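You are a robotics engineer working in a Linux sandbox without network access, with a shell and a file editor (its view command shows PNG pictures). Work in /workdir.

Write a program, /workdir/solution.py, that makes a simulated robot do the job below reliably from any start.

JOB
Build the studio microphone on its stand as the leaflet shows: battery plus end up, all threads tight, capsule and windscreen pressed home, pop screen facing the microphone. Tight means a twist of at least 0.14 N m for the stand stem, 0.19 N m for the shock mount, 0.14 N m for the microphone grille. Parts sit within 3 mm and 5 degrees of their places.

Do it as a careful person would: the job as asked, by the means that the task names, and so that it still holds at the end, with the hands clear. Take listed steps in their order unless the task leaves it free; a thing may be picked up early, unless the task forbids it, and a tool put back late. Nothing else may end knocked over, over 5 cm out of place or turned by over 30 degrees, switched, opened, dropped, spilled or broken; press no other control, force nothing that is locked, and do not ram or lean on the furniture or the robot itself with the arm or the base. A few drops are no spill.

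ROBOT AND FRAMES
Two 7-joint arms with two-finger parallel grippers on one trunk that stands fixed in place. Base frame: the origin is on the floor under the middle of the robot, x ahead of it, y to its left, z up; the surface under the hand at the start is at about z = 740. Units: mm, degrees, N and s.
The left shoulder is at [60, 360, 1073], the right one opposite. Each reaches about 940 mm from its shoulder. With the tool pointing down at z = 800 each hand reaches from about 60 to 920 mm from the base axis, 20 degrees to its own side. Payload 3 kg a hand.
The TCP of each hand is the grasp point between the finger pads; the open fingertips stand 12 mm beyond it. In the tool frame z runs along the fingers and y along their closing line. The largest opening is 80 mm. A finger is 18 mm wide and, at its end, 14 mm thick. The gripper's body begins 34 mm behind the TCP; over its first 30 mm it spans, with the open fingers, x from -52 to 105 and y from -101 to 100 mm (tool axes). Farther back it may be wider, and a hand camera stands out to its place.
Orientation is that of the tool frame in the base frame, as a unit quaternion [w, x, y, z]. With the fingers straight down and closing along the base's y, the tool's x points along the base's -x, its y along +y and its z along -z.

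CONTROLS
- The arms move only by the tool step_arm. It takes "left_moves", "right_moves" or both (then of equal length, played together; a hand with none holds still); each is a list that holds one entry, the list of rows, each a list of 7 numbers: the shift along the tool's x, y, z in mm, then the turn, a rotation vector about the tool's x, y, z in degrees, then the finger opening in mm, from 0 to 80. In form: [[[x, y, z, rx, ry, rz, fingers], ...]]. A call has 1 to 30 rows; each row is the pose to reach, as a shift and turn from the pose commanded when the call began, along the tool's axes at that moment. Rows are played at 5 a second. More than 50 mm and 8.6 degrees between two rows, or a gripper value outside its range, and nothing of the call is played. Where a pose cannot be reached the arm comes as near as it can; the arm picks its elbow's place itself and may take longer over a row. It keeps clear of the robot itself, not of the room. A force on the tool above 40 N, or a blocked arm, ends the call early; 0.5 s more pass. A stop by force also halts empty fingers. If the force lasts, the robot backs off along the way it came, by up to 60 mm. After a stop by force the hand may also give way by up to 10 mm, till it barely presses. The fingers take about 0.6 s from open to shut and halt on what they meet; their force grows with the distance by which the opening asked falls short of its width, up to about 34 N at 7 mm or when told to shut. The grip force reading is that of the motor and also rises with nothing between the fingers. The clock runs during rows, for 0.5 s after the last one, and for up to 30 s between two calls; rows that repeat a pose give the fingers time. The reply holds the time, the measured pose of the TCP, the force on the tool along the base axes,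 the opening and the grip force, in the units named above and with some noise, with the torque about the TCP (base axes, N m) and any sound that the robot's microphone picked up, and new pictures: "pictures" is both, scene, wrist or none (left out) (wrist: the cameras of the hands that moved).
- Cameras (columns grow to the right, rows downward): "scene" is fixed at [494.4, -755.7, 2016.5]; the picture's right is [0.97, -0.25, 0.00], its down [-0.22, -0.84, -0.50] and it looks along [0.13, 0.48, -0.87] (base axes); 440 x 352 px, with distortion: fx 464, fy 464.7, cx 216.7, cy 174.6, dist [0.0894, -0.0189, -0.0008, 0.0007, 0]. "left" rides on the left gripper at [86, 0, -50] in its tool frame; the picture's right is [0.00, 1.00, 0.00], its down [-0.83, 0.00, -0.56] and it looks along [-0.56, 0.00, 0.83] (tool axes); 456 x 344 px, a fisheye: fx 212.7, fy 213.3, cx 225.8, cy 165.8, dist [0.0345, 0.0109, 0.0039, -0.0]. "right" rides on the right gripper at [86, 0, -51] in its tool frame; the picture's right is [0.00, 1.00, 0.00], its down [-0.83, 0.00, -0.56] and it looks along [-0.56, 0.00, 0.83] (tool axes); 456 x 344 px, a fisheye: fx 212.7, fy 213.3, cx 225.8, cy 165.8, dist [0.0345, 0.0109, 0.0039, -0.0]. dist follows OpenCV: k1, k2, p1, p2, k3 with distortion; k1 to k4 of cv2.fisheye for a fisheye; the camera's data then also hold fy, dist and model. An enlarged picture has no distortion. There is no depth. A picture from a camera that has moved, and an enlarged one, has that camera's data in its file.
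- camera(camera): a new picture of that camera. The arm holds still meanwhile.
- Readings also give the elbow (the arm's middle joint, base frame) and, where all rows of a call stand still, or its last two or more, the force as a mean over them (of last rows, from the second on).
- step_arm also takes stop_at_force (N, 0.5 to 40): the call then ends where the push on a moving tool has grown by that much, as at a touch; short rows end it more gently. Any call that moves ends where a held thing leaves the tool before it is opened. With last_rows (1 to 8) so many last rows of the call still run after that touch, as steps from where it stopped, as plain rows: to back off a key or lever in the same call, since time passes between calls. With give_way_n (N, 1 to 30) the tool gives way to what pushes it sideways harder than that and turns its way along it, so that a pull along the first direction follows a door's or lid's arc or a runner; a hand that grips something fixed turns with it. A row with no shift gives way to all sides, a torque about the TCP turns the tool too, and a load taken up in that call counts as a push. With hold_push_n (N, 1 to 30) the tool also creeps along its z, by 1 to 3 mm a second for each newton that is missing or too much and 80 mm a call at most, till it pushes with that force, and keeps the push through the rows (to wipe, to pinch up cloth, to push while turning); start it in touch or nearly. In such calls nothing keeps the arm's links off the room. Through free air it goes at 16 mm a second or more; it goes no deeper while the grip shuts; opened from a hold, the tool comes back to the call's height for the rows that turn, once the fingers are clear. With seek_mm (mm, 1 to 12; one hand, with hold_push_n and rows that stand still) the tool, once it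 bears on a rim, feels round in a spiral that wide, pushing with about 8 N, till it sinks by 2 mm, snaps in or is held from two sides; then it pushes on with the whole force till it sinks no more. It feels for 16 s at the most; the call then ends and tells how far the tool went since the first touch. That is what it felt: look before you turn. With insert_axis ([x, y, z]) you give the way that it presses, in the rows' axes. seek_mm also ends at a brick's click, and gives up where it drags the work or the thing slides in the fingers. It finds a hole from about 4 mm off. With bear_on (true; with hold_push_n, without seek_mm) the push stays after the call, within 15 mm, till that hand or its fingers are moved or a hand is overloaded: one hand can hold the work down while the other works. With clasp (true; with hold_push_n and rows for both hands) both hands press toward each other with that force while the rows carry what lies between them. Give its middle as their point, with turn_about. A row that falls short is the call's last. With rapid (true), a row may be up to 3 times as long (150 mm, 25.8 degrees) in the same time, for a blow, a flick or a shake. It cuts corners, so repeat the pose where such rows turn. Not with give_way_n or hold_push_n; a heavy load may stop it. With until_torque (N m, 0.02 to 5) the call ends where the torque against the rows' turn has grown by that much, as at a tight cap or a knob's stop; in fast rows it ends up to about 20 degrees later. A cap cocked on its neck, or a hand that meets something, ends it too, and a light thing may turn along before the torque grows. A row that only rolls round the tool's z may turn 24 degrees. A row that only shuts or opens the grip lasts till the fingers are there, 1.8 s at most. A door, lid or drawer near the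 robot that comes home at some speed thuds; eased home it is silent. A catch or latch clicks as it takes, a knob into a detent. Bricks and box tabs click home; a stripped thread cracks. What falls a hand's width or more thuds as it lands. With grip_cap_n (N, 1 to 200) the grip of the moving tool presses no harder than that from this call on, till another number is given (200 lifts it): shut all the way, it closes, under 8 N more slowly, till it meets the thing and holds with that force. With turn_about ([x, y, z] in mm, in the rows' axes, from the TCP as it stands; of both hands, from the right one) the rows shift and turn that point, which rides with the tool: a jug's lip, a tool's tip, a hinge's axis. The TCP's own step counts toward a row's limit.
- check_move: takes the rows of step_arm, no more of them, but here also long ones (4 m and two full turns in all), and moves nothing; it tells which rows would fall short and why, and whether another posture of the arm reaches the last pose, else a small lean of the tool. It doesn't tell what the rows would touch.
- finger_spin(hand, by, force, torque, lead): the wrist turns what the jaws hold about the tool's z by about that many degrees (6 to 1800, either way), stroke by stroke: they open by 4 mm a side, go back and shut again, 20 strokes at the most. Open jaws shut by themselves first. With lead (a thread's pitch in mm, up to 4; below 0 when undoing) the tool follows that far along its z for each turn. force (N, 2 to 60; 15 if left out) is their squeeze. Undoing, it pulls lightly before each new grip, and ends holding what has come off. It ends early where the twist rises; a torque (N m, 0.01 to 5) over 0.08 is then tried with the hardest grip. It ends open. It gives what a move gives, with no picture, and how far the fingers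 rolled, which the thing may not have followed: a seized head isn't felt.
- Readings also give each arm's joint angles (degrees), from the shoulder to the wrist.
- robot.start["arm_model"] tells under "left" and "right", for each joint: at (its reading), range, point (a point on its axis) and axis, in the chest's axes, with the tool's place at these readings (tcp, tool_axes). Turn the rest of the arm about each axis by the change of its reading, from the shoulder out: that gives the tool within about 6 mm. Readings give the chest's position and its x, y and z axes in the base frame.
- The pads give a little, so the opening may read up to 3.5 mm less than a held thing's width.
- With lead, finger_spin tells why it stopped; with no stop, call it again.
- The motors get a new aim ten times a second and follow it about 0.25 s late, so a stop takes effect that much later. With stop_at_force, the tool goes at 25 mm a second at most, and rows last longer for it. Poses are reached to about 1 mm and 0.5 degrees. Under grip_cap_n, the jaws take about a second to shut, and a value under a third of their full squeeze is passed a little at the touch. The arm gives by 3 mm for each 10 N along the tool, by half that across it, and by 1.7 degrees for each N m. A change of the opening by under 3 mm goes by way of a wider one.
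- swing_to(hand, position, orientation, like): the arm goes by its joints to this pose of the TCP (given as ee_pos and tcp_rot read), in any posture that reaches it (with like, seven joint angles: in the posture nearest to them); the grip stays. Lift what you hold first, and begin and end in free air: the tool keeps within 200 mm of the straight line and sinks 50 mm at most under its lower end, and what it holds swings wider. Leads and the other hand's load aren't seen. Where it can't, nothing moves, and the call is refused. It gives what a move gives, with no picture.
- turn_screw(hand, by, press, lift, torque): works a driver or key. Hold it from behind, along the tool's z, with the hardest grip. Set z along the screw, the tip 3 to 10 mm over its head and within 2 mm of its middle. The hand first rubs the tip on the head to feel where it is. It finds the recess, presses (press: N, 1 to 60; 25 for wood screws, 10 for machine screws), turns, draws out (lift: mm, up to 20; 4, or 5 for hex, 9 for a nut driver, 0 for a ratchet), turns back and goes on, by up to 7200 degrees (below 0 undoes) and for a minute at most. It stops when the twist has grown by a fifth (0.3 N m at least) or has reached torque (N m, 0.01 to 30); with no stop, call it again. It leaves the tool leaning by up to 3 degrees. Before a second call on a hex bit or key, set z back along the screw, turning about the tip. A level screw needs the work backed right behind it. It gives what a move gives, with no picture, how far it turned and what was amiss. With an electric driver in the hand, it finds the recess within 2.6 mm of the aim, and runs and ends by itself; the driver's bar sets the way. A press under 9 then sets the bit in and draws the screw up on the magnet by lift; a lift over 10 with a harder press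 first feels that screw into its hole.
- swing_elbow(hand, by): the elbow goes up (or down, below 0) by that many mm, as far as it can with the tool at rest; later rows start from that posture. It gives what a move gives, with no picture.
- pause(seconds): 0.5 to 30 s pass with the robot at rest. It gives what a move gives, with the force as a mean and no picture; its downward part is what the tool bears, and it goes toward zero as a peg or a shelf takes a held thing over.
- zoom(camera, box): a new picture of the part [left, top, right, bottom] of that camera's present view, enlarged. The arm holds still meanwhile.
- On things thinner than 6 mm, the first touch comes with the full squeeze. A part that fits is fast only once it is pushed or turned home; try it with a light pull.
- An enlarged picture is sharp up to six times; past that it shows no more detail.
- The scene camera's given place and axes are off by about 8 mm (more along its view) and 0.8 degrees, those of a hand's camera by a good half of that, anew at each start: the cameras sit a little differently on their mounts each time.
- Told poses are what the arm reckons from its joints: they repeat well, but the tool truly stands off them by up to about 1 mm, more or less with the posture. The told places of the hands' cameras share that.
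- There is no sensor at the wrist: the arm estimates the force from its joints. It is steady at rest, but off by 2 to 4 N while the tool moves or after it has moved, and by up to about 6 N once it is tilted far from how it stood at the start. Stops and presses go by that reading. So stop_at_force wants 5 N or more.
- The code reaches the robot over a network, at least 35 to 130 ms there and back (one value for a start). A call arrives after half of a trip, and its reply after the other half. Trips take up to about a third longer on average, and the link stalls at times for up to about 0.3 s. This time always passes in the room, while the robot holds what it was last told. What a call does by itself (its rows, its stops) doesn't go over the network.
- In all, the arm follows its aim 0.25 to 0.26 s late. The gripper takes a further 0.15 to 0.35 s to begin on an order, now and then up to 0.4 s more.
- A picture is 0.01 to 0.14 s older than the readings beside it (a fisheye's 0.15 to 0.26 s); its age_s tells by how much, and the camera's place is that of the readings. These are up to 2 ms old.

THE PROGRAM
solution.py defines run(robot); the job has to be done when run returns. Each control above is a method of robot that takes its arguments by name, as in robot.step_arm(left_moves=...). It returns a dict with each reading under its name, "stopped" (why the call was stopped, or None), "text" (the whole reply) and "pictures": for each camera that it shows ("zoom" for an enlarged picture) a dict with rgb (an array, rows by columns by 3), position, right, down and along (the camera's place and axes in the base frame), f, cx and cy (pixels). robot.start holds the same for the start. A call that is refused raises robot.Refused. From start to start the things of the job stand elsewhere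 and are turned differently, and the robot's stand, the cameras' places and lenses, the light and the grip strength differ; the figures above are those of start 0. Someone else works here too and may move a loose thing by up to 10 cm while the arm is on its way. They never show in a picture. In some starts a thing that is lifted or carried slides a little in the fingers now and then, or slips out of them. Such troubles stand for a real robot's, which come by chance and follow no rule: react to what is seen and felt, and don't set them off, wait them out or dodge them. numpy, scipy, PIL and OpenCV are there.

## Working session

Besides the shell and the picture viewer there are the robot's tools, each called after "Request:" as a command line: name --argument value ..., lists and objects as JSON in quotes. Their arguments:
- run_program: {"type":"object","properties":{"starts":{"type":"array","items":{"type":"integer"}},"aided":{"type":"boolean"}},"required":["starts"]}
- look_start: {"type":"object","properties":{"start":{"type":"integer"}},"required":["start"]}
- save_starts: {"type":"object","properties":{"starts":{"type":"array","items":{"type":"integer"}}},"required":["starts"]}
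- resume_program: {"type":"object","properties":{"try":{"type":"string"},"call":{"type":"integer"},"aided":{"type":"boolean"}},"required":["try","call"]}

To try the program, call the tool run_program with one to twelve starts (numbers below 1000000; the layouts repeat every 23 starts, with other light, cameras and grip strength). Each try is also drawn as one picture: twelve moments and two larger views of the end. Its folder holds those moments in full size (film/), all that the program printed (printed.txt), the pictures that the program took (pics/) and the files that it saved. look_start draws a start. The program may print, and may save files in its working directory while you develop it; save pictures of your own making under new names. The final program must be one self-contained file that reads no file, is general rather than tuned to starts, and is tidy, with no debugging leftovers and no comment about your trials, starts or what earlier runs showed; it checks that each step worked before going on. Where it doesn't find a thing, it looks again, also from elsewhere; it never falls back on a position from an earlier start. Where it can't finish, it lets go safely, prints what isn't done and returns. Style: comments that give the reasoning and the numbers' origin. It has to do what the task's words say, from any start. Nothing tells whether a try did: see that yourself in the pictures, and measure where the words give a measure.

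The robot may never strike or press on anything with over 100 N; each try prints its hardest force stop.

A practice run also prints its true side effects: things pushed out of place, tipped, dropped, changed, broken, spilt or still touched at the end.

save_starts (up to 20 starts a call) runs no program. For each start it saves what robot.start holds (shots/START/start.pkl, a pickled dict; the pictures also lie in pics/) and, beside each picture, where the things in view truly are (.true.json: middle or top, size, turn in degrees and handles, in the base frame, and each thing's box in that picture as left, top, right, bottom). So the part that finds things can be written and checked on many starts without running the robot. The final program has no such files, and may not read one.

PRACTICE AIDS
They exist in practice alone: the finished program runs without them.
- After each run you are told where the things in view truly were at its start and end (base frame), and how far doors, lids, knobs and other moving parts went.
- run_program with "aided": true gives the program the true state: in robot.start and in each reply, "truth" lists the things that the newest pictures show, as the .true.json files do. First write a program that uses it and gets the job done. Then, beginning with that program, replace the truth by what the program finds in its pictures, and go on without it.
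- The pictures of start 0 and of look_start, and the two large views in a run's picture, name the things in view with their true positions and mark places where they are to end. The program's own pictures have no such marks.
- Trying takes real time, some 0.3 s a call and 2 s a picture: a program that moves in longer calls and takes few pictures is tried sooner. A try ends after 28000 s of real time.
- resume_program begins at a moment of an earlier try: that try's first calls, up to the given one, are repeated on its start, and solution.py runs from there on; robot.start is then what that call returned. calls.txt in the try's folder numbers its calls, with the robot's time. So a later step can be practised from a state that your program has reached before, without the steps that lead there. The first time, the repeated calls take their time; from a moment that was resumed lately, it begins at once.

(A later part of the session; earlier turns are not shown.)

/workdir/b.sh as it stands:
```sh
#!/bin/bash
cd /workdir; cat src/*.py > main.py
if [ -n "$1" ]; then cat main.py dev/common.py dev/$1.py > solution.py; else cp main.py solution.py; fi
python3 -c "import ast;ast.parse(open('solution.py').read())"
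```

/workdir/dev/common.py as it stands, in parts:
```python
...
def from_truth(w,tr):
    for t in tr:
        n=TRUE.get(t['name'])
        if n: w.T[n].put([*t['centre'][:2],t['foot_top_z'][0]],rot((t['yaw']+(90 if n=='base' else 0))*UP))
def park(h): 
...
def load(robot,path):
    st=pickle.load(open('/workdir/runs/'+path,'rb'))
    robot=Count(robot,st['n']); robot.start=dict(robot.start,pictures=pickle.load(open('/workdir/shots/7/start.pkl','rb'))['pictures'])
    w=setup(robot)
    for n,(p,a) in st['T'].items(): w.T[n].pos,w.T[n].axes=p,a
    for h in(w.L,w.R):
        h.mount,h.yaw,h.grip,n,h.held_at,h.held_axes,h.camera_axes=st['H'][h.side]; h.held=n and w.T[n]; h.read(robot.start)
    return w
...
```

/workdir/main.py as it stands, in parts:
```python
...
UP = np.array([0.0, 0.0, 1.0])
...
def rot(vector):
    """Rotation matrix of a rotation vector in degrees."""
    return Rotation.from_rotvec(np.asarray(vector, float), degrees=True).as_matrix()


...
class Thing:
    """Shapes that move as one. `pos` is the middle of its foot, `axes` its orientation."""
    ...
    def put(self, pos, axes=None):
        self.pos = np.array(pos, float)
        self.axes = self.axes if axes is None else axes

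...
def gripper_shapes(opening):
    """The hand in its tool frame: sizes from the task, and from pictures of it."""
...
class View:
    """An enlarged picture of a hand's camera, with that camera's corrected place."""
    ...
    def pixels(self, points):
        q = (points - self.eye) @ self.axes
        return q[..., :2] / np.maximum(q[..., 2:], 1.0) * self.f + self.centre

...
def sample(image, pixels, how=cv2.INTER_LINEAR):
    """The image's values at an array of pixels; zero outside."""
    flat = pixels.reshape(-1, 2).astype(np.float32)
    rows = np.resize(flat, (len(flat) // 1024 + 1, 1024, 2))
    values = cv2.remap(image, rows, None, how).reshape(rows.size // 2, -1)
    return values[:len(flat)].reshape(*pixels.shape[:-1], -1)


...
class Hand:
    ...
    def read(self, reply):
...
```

Request:
run_program --starts '[46,47,49,51,57,60,61,63,65,68]' --aided true

```text
start 46: the program ran to its end; ended at 60 s after 37 calls; force stops 0; side effects: none; picture: runs/027_start46/film.png
truly, at the start (base frame, mm): microphone body middle [726.0, -404.0, 797.0], turned 158.0 degrees; name cube middle [825.0, 64.0, 755.0], turned 27.0 degrees; green battery middle [581.0, -192.0, 765.0], turned -91.0 degrees; orange channel ring middle [739.0, 210.0, 744.0], turned -90.0 degrees; square post middle [874.0, -335.0, 819.0], turned -86.0 degrees; pop screen middle [848.0, -394.0, 824.0], turned -86.0 degrees; stand stem middle [697.0, 80.0, 765.0], turned 105.0 degrees; shock mount middle [603.0, -82.0, 765.0], turned -4.0 degrees; microphone capsule middle [673.0, -252.0, 756.0], turned -100.0 degrees; microphone grille middle [732.0, 15.0, 765.0], turned -170.0 degrees; red windscreen middle [624.0, 158.0, 767.0], turned 42.0 degrees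; clear tube middle [780.0, -625.0, 815.0], turned -90.0 degrees; brass collar middle [680.0, -665.0, 749.0], turned -90.0 degrees; microphone parts stand middle [836.0, -331.0, 764.0], turned -86.0 degrees; microphone stand base middle [740.0, -125.0, 760.0], turned -90.0 degrees
truly, at the end (base frame, mm): microphone body middle [726.0, -404.0, 797.0], turned 158.0 degrees; name cube middle [825.0, 64.0, 755.0], turned 27.0 degrees; green battery middle [581.0, -192.0, 765.0], turned -91.0 degrees; orange channel ring middle [739.0, 210.0, 744.0], turned -90.0 degrees; square post middle [874.0, -335.0, 819.0], turned -86.0 degrees; pop screen middle [848.0, -394.0, 824.0], turned -86.0 degrees; stand stem middle [697.0, 80.0, 765.0], turned 105.0 degrees; shock mount middle [603.0, -82.0, 765.0], turned -4.0 degrees; microphone capsule middle [673.0, -252.0, 756.0], turned -100.0 degrees; microphone grille middle [732.0, 15.0, 765.0], turned -170.0 degrees; red windscreen middle [624.0, 158.0, 767.0], turned 42.0 degrees

start 47: the program ran to its end; ended at 63 s after 36 calls; force stops 0; side effects: none; picture: runs/027_start47/film.png
truly, at the start (base frame, mm): microphone body middle [867.0, 72.0, 797.0], turned -33.0 degrees; name cube middle [880.0, 370.0, 755.0], turned 74.0 degrees; green battery middle [767.0, -252.0, 774.0], turned -89.0 degrees; orange channel ring middle [776.0, 243.0, 744.0], turned 127.0 degrees; square post middle [832.0, -264.0, 819.0], turned -79.0 degrees; pop screen middle [814.0, -327.0, 824.0], turned -79.0 degrees; stand stem middle [572.0, -138.0, 765.0], turned 109.0 degrees; shock mount middle [604.0, -29.0, 765.0], turned 140.0 degrees; microphone capsule middle [806.0, -232.0, 765.0], turned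 -157.0 degrees; microphone grille middle [691.0, 292.0, 765.0], turned 63.0 degrees; red windscreen middle [584.0, 224.0, 767.0], turned 115.0 degrees; microphone stand base middle [740.0, 25.0, 760.0], turned -90.0 degrees; microphone parts stand middle [794.0, -265.0, 764.0], turned -79.0 degrees; microphone leaflet middle [1030.0, 96.0, 873.0], turned -85.0 degrees; clear tube middle [780.0, -475.0, 815.0], turned -90.0 degrees; brass collar middle [680.0, -515.0, 749.0], turned -90.0 degrees
truly, at the end (base frame, mm): microphone body middle [867.0, 72.0, 797.0], turned -33.0 degrees; name cube middle [880.0, 370.0, 755.0], turned 74.0 degrees; green battery middle [767.0, -252.0, 774.0], turned -89.0 degrees; orange channel ring middle [776.0, 243.0, 744.0], turned 127.0 degrees; square post middle [832.0, -264.0, 819.0], turned -79.0 degrees; pop screen middle [814.0, -327.0, 824.0], turned -79.0 degrees; stand stem middle [572.0, -138.0, 765.0], turned 109.0 degrees; shock mount middle [604.0, -29.0, 765.0], turned 140.0 degrees; microphone capsule middle [806.0, -232.0, 765.0], turned -157.0 degrees; microphone grille middle [691.0, 292.0, 765.0], turned 63.0 degrees; red windscreen middle [584.0, 224.0, 767.0], turned 115.0 degrees; brass collar middle [680.0, -515.0, 749.0], turned -90.0 degrees; top bush middle [680.0, -615.0, 748.0], turned -90.0 degrees

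start 49: the program ran to its end; ended at 60 s after 36 calls; force stops 0; side effects: none; picture: runs/027_start49/film.png
truly, at the start (base frame, mm): microphone body middle [641.0, -184.0, 797.0], turned -54.0 degrees; name cube middle [677.0, 485.0, 755.0], turned -125.0 degrees; green battery middle [773.0, -95.0, 765.0], turned 138.0 degrees; orange channel ring middle [713.0, 297.0, 744.0], turned 57.0 degrees; square post middle [863.0, -236.0, 819.0], turned -84.0 degrees; pop screen middle [839.0, -297.0, 824.0], turned -84.0 degrees; stand stem middle [705.0, 203.0, 765.0], turned 135.0 degrees; shock mount middle [639.0, -8.0, 765.0], turned -41.0 degrees; microphone capsule middle [821.0, -96.0, 756.0], turned -172.0 degrees; microphone grille middle [911.0, 130.0, 765.0], turned -137.0 degrees; red windscreen middle [789.0, 417.0, 767.0], turned -143.0 degrees; microphone stand base middle [790.0, 75.0, 760.0], turned -90.0 degrees; microphone parts stand middle [825.0, -234.0, 764.0], turned -84.0 degrees; clear tube middle [830.0, -425.0, 815.0], turned -90.0 degrees
truly, at the end (base frame, mm): microphone body middle [641.0, -184.0, 797.0], turned -54.0 degrees; name cube middle [677.0, 485.0, 755.0], turned -125.0 degrees; green battery middle [773.0, -95.0, 765.0], turned 138.0 degrees; orange channel ring middle [713.0, 297.0, 744.0], turned 57.0 degrees; square post middle [863.0, -236.0, 819.0], turned -84.0 degrees; pop screen middle [839.0, -297.0, 824.0], turned -84.0 degrees; stand stem middle [705.0, 203.0, 765.0], turned 135.0 degrees; shock mount middle [639.0, -8.0, 765.0], turned -41.0 degrees; microphone capsule middle [821.0, -96.0, 756.0], turned -172.0 degrees; microphone grille middle [911.0, 130.0, 765.0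], turned -137.0 degrees; red windscreen middle [789.0, 417.0, 767.0], turned -143.0 degrees

start 51: the program ran to its end; ended at 60 s after 36 calls; force stops 0; side effects: none; picture: runs/027_start51/film.png
truly, at the start (base frame, mm): microphone body middle [810.0, -303.0, 806.0], turned -73.0 degrees; name cube middle [747.0, 324.0, 755.0], turned -76.0 degrees; green battery middle [591.0, -198.0, 765.0], turned 44.0 degrees; orange channel ring middle [856.0, 293.0, 744.0], turned 72.0 degrees; square post middle [849.0, -337.0, 819.0], turned -90.0 degrees; pop screen middle [819.0, -395.0, 824.0], turned -90.0 degrees; stand stem middle [773.0, 139.0, 765.0], turned 132.0 degrees; shock mount middle [699.0, 160.0, 765.0], turned -169.0 degrees; microphone capsule middle [670.0, -386.0, 756.0], turned 170.0 degrees; microphone grille middle [602.0, 337.0, 765.0], turned 2.0 degrees; red windscreen middle [845.0, 164.0, 767.0], turned -100.0 degrees; microphone stand base middle [740.0, -25.0, 760.0], turned -90.0 degrees; brass collar middle [680.0, -565.0, 749.0], turned -90.0 degrees; clear tube middle [780.0, -525.0, 815.0], turned -90.0 degrees
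truly, at the end (base frame, mm): microphone body middle [810.0, -303.0, 806.0], turned -73.0 degrees; name cube middle [747.0, 324.0, 755.0], turned -76.0 degrees; green battery middle [591.0, -198.0, 765.0], turned 44.0 degrees; orange channel ring middle [856.0, 293.0, 744.0], turned 72.0 degrees; square post middle [849.0, -337.0, 819.0], turned -90.0 degrees; pop screen middle [819.0, -395.0, 824.0], turned -90.0 degrees; stand stem middle [773.0, 139.0, 765.0], turned 132.0 degrees; shock mount middle [699.0, 160.0, 765.0], turned -169.0 degrees; microphone capsule middle [670.0, -386.0, 756.0], turned 170.0 degrees; microphone grille middle [602.0, 337.0, 765.0], turned 2.0 degrees; red windscreen middle [845.0, 164.0, 767.0], turned -100.0 degrees; brass collar middle [680.0, -565.0, 749.0], turned -90.0 degrees

start 57: the program ran to its end; ended at 60 s after 36 calls; force stops 0; side effects: none; picture: runs/027_start57/film.png
truly, at the start (base frame, mm): microphone body middle [919.0, -127.0, 797.0], turned 50.0 degrees; name cube middle [815.0, 278.0, 755.0], turned -38.0 degrees; green battery middle [606.0, 65.0, 765.0], turned -147.0 degrees; orange channel ring middle [838.0, 432.0, 744.0], turned 177.0 degrees; square post middle [753.0, -275.0, 819.0], turned -91.0 degrees; pop screen middle [722.0, -332.0, 824.0], turned -91.0 degrees; stand stem middle [620.0, 212.0, 765.0], turned -107.0 degrees; shock mount middle [659.0, -47.0, 765.0], turned 28.0 degrees; microphone capsule middle [711.0, -119.0, 756.0], turned 61.0 degrees; microphone grille middle [897.0, 80.0, 765.0], turned 108.0 degrees; red windscreen middle [725.0, 189.0, 767.0], turned -75.0 degrees; microphone parts stand middle [715.0, -268.0, 764.0], turned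 -91.0 degrees; microphone stand base middle [790.0, 25.0, 760.0], turned -90.0 degrees; microphone leaflet middle [1040.0, 183.0, 873.0], turned -91.0 degrees
truly, at the end (base frame, mm): microphone body middle [919.0, -127.0, 797.0], turned 50.0 degrees; name cube middle [815.0, 278.0, 755.0], turned -38.0 degrees; green battery middle [606.0, 65.0, 765.0], turned -147.0 degrees; orange channel ring middle [838.0, 432.0, 744.0], turned 177.0 degrees; square post middle [753.0, -275.0, 819.0], turned -91.0 degrees; pop screen middle [722.0, -332.0, 824.0], turned -91.0 degrees; stand stem middle [620.0, 212.0, 765.0], turned -107.0 degrees; shock mount middle [659.0, -47.0, 765.0], turned 28.0 degrees; microphone capsule middle [711.0, -119.0, 756.0], turned 61.0 degrees; microphone grille middle [897.0, 80.0, 765.0], turned 108.0 degrees; red windscreen middle [725.0, 189.0, 767.0], turned -75.0 degrees

start 60: the program ran to its end; ended at 59 s after 36 calls; force stops 0; side effects: none; picture: runs/027_start60/film.png
truly, at the start (base frame, mm): microphone body middle [902.0, -33.0, 797.0], turned -56.0 degrees; name cube middle [898.0, 238.0, 755.0], turned -117.0 degrees; green battery middle [673.0, -125.0, 765.0], turned 164.0 degrees; orange channel ring middle [692.0, 309.0, 744.0], turned 75.0 degrees; square post middle [805.0, -268.0, 819.0], turned -87.0 degrees; pop screen middle [778.0, -327.0, 824.0], turned -87.0 degrees; stand stem middle [746.0, 142.0, 765.0], turned -87.0 degrees; shock mount middle [805.0, 177.0, 765.0], turned -95.0 degrees; microphone capsule middle [637.0, -186.0, 756.0], turned 26.0 degrees; microphone grille middle [814.0, 434.0, 765.0], turned 145.0 degrees; red windscreen middle [672.0, 162.0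, 767.0], turned -138.0 degrees; microphone stand base middle [790.0, 25.0, 760.0], turned -90.0 degrees; microphone parts stand middle [768.0, -264.0, 764.0], turned -87.0 degrees; clear tube middle [830.0, -475.0, 815.0], turned -90.0 degrees; brass collar middle [730.0, -515.0, 749.0], turned -90.0 degrees
truly, at the end (base frame, mm): microphone body middle [902.0, -33.0, 797.0], turned -56.0 degrees; name cube middle [898.0, 238.0, 755.0], turned -117.0 degrees; green battery middle [673.0, -125.0, 765.0], turned 164.0 degrees; orange channel ring middle [692.0, 309.0, 744.0], turned 75.0 degrees; square post middle [805.0, -268.0, 819.0], turned -87.0 degrees; pop screen middle [778.0, -327.0, 824.0], turned -87.0 degrees; stand stem middle [746.0, 142.0, 765.0], turned -87.0 degrees; shock mount middle [805.0, 177.0, 765.0], turned -95.0 degrees; microphone capsule middle [637.0, -186.0, 756.0], turned 26.0 degrees; microphone grille middle [814.0, 434.0, 765.0], turned 145.0 degrees; red windscreen middle [672.0, 162.0, 767.0], turned -138.0 degrees

start 61: the program ran to its end; ended at 61 s after 37 calls; force stops 0; side effects: none; picture: runs/027_start61/film.png
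truly, at the start (base frame, mm): microphone body middle [600.0, 15.0, 797.0], turned -91.0 degrees; name cube middle [614.0, 282.0, 755.0], turned 101.0 degrees; green battery middle [644.0, 50.0, 765.0], turned 83.0 degrees; orange channel ring middle [795.0, 556.0, 744.0], turned 86.0 degrees; square post middle [850.0, -39.0, 819.0], turned -85.0 degrees; pop screen middle [826.0, -100.0, 824.0], turned -85.0 degrees; stand stem middle [662.0, 341.0, 765.0], turned -177.0 degrees; shock mount middle [785.0, 348.0, 765.0], turned 114.0 degrees; microphone capsule middle [688.0, -189.0, 756.0], turned -161.0 degrees; microphone grille middle [647.0, 457.0, 765.0], turned 142.0 degrees; red windscreen middle [601.0, 163.0, 767.0], turned -137.0 degrees; microphone stand base middle [740.0, 175.0, 760.0], turned -90.0 degrees; clear tube middle [780.0, -325.0, 815.0], turned -90.0 degrees; microphone parts stand middle [812.0, -37.0, 764.0], turned -85.0 degrees; brass collar middle [680.0, -365.0, 749.0], turned -90.0 degrees; striped drum middle [785.0, -415.0, 799.0], turned -90.0 degrees
truly, at the end (base frame, mm): microphone body middle [600.0, 15.0, 797.0], turned -91.0 degrees; name cube middle [614.0, 282.0, 755.0], turned 101.0 degrees; green battery middle [644.0, 50.0, 765.0], turned 83.0 degrees; orange channel ring middle [795.0, 556.0, 744.0], turned 86.0 degrees; square post middle [850.0, -39.0, 819.0], turned -85.0 degrees; pop screen middle [826.0, -100.0, 824.0], turned -85.0 degrees; stand stem middle [662.0, 341.0, 765.0], turned -177.0 degrees; shock mount middle [785.0, 348.0, 765.0], turned 114.0 degrees; microphone capsule middle [688.0, -189.0, 756.0], turned -161.0 degrees; microphone grille middle [647.0, 457.0, 765.0], turned 142.0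 degrees; red windscreen middle [601.0, 163.0, 767.0], turned -137.0 degrees; top bush middle [680.0, -465.0, 748.0], turned -90.0 degrees

start 63: the program ran to its end; ended at 59 s after 36 calls; force stops 0; side effects: none; picture: runs/027_start63/film.png
truly, at the start (base frame, mm): microphone body middle [796.0, -354.0, 797.0], turned -132.0 degrees; name cube middle [687.0, 368.0, 755.0], turned 139.0 degrees; green battery middle [814.0, -189.0, 774.0], turned -147.0 degrees; orange channel ring middle [615.0, 32.0, 744.0], turned 151.0 degrees; square post middle [842.0, -208.0, 819.0], turned -74.0 degrees; pop screen middle [829.0, -272.0, 824.0], turned -74.0 degrees; stand stem middle [655.0, 161.0, 765.0], turned -46.0 degrees; shock mount middle [770.0, 189.0, 765.0], turned -9.0 degrees; microphone capsule middle [574.0, -120.0, 756.0], turned 80.0 degrees; microphone grille middle [668.0, 271.0, 765.0], turned 95.0 degrees; red windscreen middle [887.0, -31.0, 767.0], turned 12.0 degrees; clear tube middle [780.0, -475.0, 815.0], turned -90.0 degrees; brass collar middle [680.0, -515.0, 749.0], turned -90.0 degrees; microphone stand base middle [740.0, 25.0, 760.0], turned -90.0 degrees; striped drum middle [785.0, -565.0, 799.0], turned -90.0 degrees; top bush middle [680.0, -615.0, 748.0], turned -90.0 degrees
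truly, at the end (base frame, mm): microphone body middle [796.0, -354.0, 797.0], turned -132.0 degrees; name cube middle [687.0, 368.0, 755.0], turned 139.0 degrees; green battery middle [814.0, -189.0, 774.0], turned -147.0 degrees; orange channel ring middle [615.0, 32.0, 744.0], turned 151.0 degrees; square post middle [842.0, -208.0, 819.0], turned -74.0 degrees; pop screen middle [829.0, -272.0, 824.0], turned -74.0 degrees; stand stem middle [655.0, 161.0, 765.0], turned -46.0 degrees; shock mount middle [770.0, 189.0, 765.0], turned -9.0 degrees; microphone capsule middle [574.0, -120.0, 756.0], turned 80.0 degrees; microphone grille middle [668.0, 271.0, 765.0], turned 95.0 degrees; red windscreen middle [887.0, -31.0, 767.0], turned 12.0 degrees; brass collar middle [680.0, -515.0, 749.0], turned -90.0 degrees; top bush middle [680.0, -615.0, 748.0], turned -90.0 degrees

start 65: the program ran to its end; ended at 58 s after 36 calls; force stops 0; side effects: none; picture: runs/027_start65/film.png
truly, at the start (base frame, mm): microphone body middle [597.0, -42.0, 797.0], turned -46.0 degrees; name cube middle [885.0, 393.0, 755.0], turned -167.0 degrees; green battery middle [591.0, 120.0, 765.0], turned 123.0 degrees; orange channel ring middle [869.0, 186.0, 744.0], turned -175.0 degrees; square post middle [781.0, -194.0, 819.0], turned -66.0 degrees; pop screen middle [777.0, -259.0, 824.0], turned -66.0 degrees; stand stem middle [617.0, -98.0, 765.0], turned 157.0 degrees; shock mount middle [740.0, 162.0, 765.0], turned 105.0 degrees; microphone capsule middle [619.0, -284.0, 756.0], turned -73.0 degrees; microphone grille middle [654.0, 196.0, 765.0], turned 168.0 degrees; red windscreen middle [579.0, 269.0, 767.0], turned 101.0 degrees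; microphone parts stand middle [744.0, -203.0, 764.0], turned -66.0 degrees; clear tube middle [780.0, -475.0, 815.0], turned -90.0 degrees; brass collar middle [680.0, -515.0, 749.0], turned -90.0 degrees; microphone stand base middle [740.0, 25.0, 760.0], turned -90.0 degrees; striped drum middle [785.0, -565.0, 799.0], turned -90.0 degrees
truly, at the end (base frame, mm): microphone body middle [597.0, -42.0, 797.0], turned -46.0 degrees; name cube middle [885.0, 393.0, 755.0], turned -167.0 degrees; green battery middle [591.0, 120.0, 765.0], turned 123.0 degrees; orange channel ring middle [869.0, 186.0, 744.0], turned -175.0 degrees; square post middle [781.0, -194.0, 819.0], turned -66.0 degrees; pop screen middle [777.0, -259.0, 824.0], turned -66.0 degrees; stand stem middle [617.0, -98.0, 765.0], turned 157.0 degrees; shock mount middle [740.0, 162.0, 765.0], turned 105.0 degrees; microphone capsule middle [619.0, -284.0, 756.0], turned -73.0 degrees; microphone grille middle [654.0, 196.0, 765.0], turned 168.0 degrees; red windscreen middle [579.0, 269.0, 767.0], turned 101.0 degrees; brass collar middle [680.0, -515.0, 749.0], turned -90.0 degrees; top bush middle [680.0, -615.0, 748.0], turned -90.0 degrees

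start 68: the program crashed; ended at 0 s after 1 calls; force stops 0; side effects: none; picture: runs/027_start68/film.png
truly, at the start (base frame, mm): microphone body middle [903.0, -174.0, 797.0], turned 156.0 degrees; name cube middle [677.0, 264.0, 755.0], turned -6.0 degrees; green battery middle [652.0, -259.0, 774.0], turned -39.0 degrees; orange channel ring middle [666.0, 348.0, 744.0], turned -172.0 degrees; square post middle [679.0, -273.0, 819.0], turned -94.0 degrees; pop screen middle [645.0, -329.0, 824.0], turned -94.0 degrees; stand stem middle [585.0, 199.0, 765.0], turned 128.0 degrees; shock mount middle [754.0, 155.0, 765.0], turned -82.0 degrees; microphone capsule middle [845.0, -234.0, 756.0], turned 50.0 degrees; microphone grille middle [582.0, 72.0, 765.0], turned 44.0 degrees; red windscreen middle [797.0, 289.0, 767.0], turned 85.0 degrees; microphone parts stand middle [642.0, -265.0, 764.0], turned -94.0 degrees; clear tube middle [780.0, -525.0, 815.0], turned -90.0 degrees; microphone stand base middle [740.0, -25.0, 760.0], turned -90.0 degrees; brass collar middle [680.0, -565.0, 749.0], turned -90.0 degrees; striped drum middle [785.0, -615.0, 799.0], turned -90.0 degrees
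truly, at the end (base frame, mm): microphone body middle [903.0, -174.0, 797.0], turned 156.0 degrees; name cube middle [677.0, 264.0, 755.0], turned -6.0 degrees; green battery middle [652.0, -259.0, 774.0], turned -39.0 degrees; orange channel ring middle [666.0, 348.0, 744.0], turned -172.0 degrees; square post middle [679.0, -273.0, 819.0], turned -94.0 degrees; pop screen middle [645.0, -329.0, 824.0], turned -94.0 degrees; stand stem middle [585.0, 199.0, 765.0], turned 128.0 degrees; shock mount middle [754.0, 155.0, 765.0], turned -82.0 degrees; microphone capsule middle [845.0, -234.0, 756.0], turned 50.0 degrees; microphone grille middle [582.0, 72.0, 765.0], turned 44.0 degrees; red windscreen middle [797.0, 289.0, 767.0], turned 85.0 degrees; microphone parts stand middle [642.0, -265.0, 764.0], turned -94.0 degrees; clear tube middle [780.0, -525.0, 815.0], turned -90.0 degrees; microphone stand base middle [740.0, -25.0, 760.0], turned -90.0 degrees; brass collar middle [680.0, -565.0, 749.0], turned -90.0 degrees; striped drum middle [785.0, -615.0, 799.0], turned -90.0 degrees
Traceback (most recent call last):
  File "solution.py", line 719, in run
    far(L); far(R); views=[]
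    ~~~^^^
  File "solution.py", line 718, in far
    def far(h): h.move(np.array([*h.pos[:2],max(h.pos[2],1050),h.yaw,h.tilt]),np.array([400,540*h.outward,1080,0,0]))
                ~~~~~~^^^^^^^^^^^^^^^^^^^^^^^^^^^^^^^^^^^^^^^^^^^^^^^^^^^^^^^^^^^^^^^^^^^^^^^^^^^^^^^^^^^^^^^^^^^^^^^
  File "solution.py", line 544, in move
    return self.play(path[1:] + path[-1:] * rest, **options)
           ~~~~~~~~~^^^^^^^^^^^^^^^^^^^^^^^^^^^^^^^^^^^^^^^^
  File "solution.py", line 532, in play
    reply = self.call("step_arm", **{self.side + "_moves": [rows]}, **options)
  File "solution.py", line 518, in call
    reply = getattr(self.robot, control)(**arguments)
  File "solution.py", line 655, in g
    s.n+=1; r=f(**kw)
              ~^^^^^^
Refused: 80.1 is not a number from 0 to 80
```

```bash
cd /workdir
cat runs/027_start{46,61,57}/cal.txt | sed 's/array//g' ; python3 - <<'EOF'
import pickle,cv2,numpy as np,glob
rows=[]
for f in sorted(glob.glob('/workdir/runs/027_*/survey.pkl')):
    d=pickle.load(open(f,'rb')); v=d['views']
    rows.append(np.hstack([cv2.resize(v[i][1]['rgb'][::-1,::-1,::-1],(228,228),interpolation=cv2.INTER_AREA) for i in(2,9)]))
cv2.imwrite('/workdir/tmp/a.png',np.vstack([np.hstack(rows[i:i+3]) for i in(0,3,6)]))
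EOF
```

```text
('left', ([-1.9 , -2.91, -7.53, -0.01, -0.3 ,  0.27]), ([ 740.19, -124.  ,  740.  ]), np.float64(0.21), ([0.87]))
('right', ([-0.75, -0.89,  3.61,  0.26,  0.3 ,  0.27]), ([ 742.2 , -126.46,  740.  ]), np.float64(-0.45), ([0.91]))
('left', ([ 3.76, -0.74, -2.35,  0.45,  0.29,  0.45]), ([739.83, 174.15, 740.  ]), np.float64(0.32), ([0.88]))
('right', ([1.46, 1.16, 2.03, 0.24, 0.13, 0.2 ]), ([741.4 , 175.12, 740.  ]), np.float64(-0.04), ([0.9]))
('left', ([-1.43, -1.37,  6.32, -0.18, -0.02,  0.07]), ([790.38,  24.38, 740.  ]), np.float64(0.11), ([0.88]))
('right', ([-0.57,  1.24, -1.26, -0.48,  0.31, -0.19]), ([789.59,  26.86, 740.  ]), np.float64(0.06), ([0.88]))
```

View /workdir/tmp/a.png

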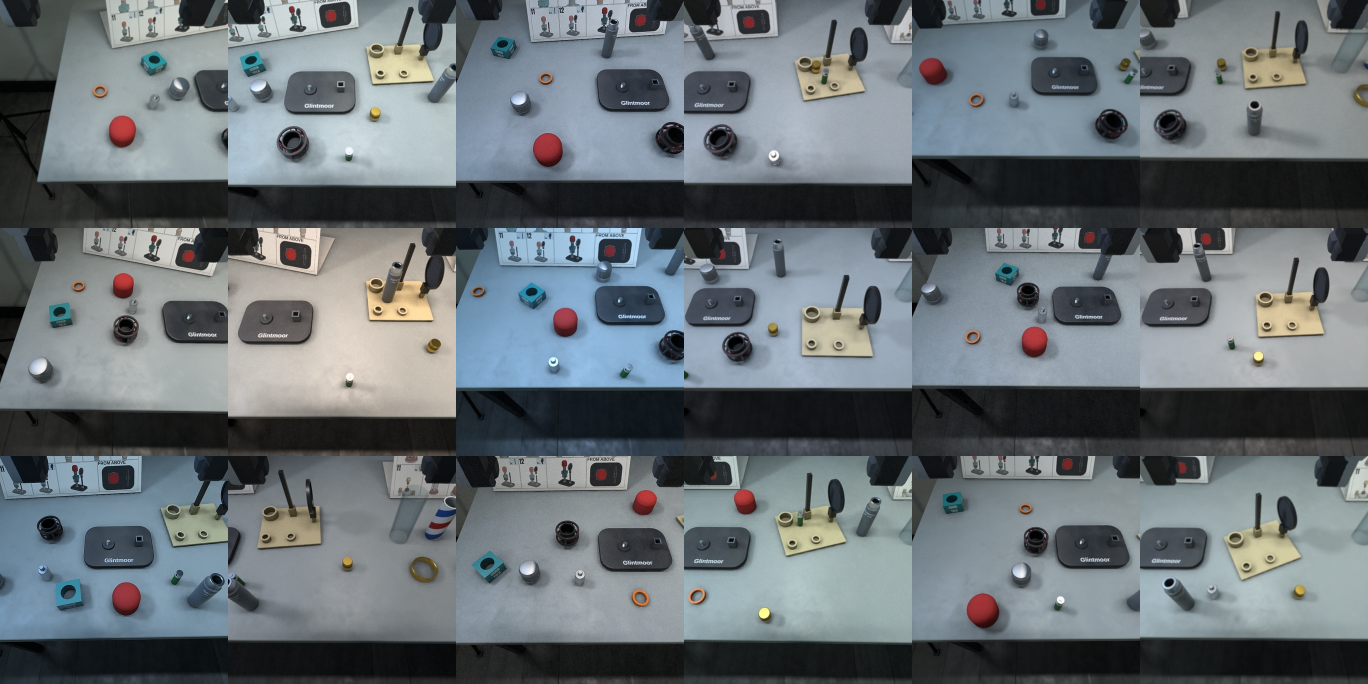

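```bash
cd /workdir && cat > dev/off.py <<'EOF'
"""offline helpers"""
import pickle,glob,json,time,sys
exec(open('/workdir/main.py').read())
TRUE={'stand stem':'stem','shock mount':'shock mount','microphone body':'body','name cube':'name cube','green battery':'battery','orange channel ring':'ring','microphone capsule':'capsule','microphone grille':'grille','red windscreen':'windscreen','square post':'post','pop screen':'pop screen','microphone stand base':'base','microphone parts stand':'parts stand'}
class FH:
    def __init__(s,side,mount): s.side,s.mount=side,mount
def load_survey(f):
    d=pickle.load(open(f,'rb')); H={k:FH(k,m) for k,m in d['mount'].items()}; vs=[]
    for side,pic,gs in d['views']:
        v=View(pic,H[side])
        for p,a in gs:
            g=Thing('gripper',gripper_shapes(80)); g.put(p,a); v.grippers.append(g)
        vs.append(v)
    tr={TRUE[k]:(np.array([*t['centre'][:2],t['foot_top_z'][0]]),t['yaw']+(90 if TRUE[k]=='base' else 0)) for k,t in d['truth'].items() if k in TRUE}
    return vs,tr,H
EOF
./b.sh; cat > tmp/s.py <<'EOF'
exec(open('/workdir/dev/off.py').read())
vs,tr,H=load_survey('/workdir/runs/027_start57/survey.pkl')
p,yaw=tr['parts stand']; A=rot(yaw*UP); out=[]
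for z in(9,21):
  row=[]
  for i in(8,9):
    v=vs[i]; g=np.stack(np.meshgrid(np.arange(-90,90,.5),np.arange(80,-80,-.5)),-1); P=np.concatenate([g,np.full(g.shape[:2]+(1,),z)],-1)@A.T+p
    im=np.ascontiguousarray(sample(v.image,v.pixels(P))[...,::-1].astype(np.uint8))
    for k in range(-80,81,20):
        cv2.line(im,(180+2*k,0),(180+2*k,6),(0,0,255)); cv2.line(im,(0,160-2*k),(6,160-2*k),(0,0,255))
        for j in range(-80,81,20): im[np.clip(160-2*j,0,319),180+2*k]=(0,0,255)
    row.append(im)
  out.append(np.hstack(row))
cv2.imwrite('/workdir/tmp/a.png',cv2.resize(np.vstack(out),None,fx=1.5,fy=1.5))
EOF
python3 tmp/s.py
```

```text
(no output)
```

View /workdir/tmp/a.png

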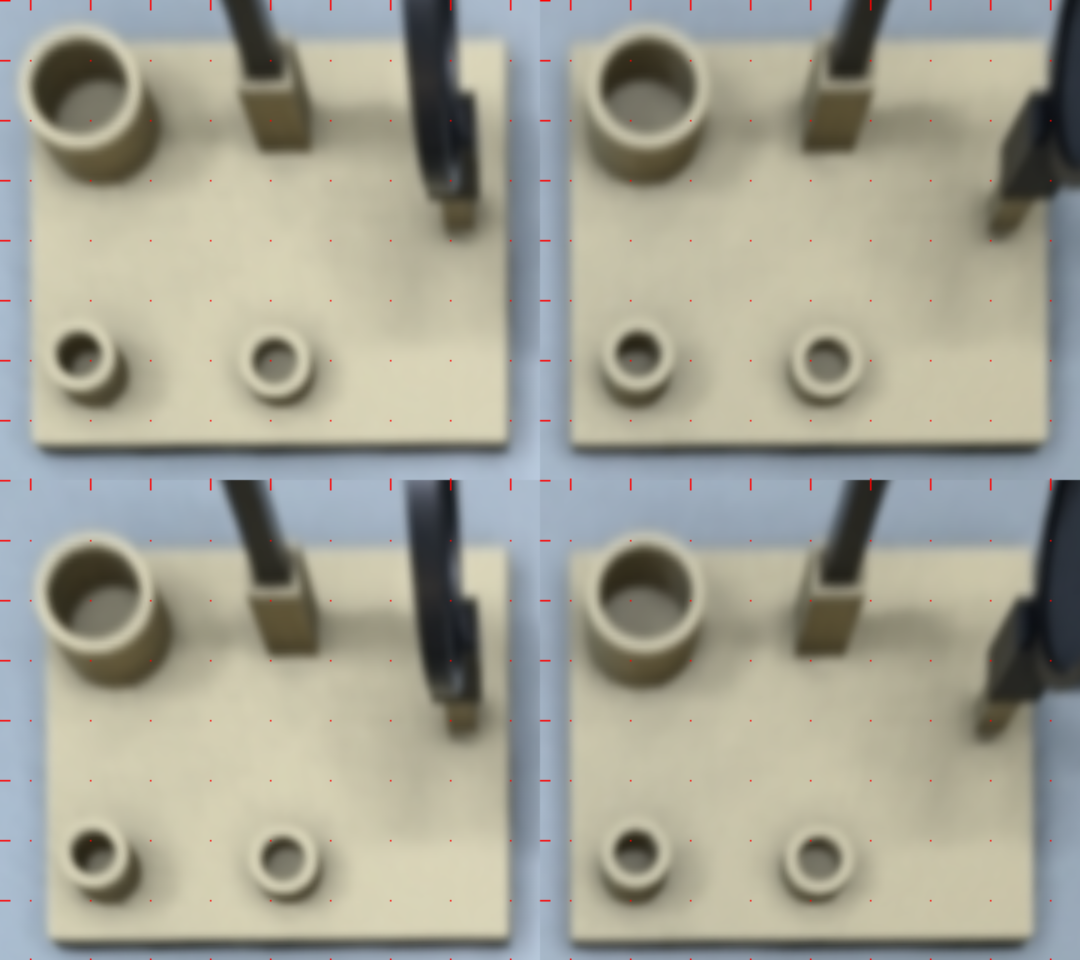

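```bash
cd /workdir && ls && cat b.sh
```

```text
b.sh
dev
main.py
pics
runs
shots
solution.py
src
start0
tmp
#!/bin/bash
cd /workdir; cat src/*.py > main.py
if [ -n "$1" ]; then cat main.py dev/common.py dev/$1.py > solution.py; else cp main.py solution.py; fi
python3 -c "import ast;ast.parse(open('solution.py').read())"
```

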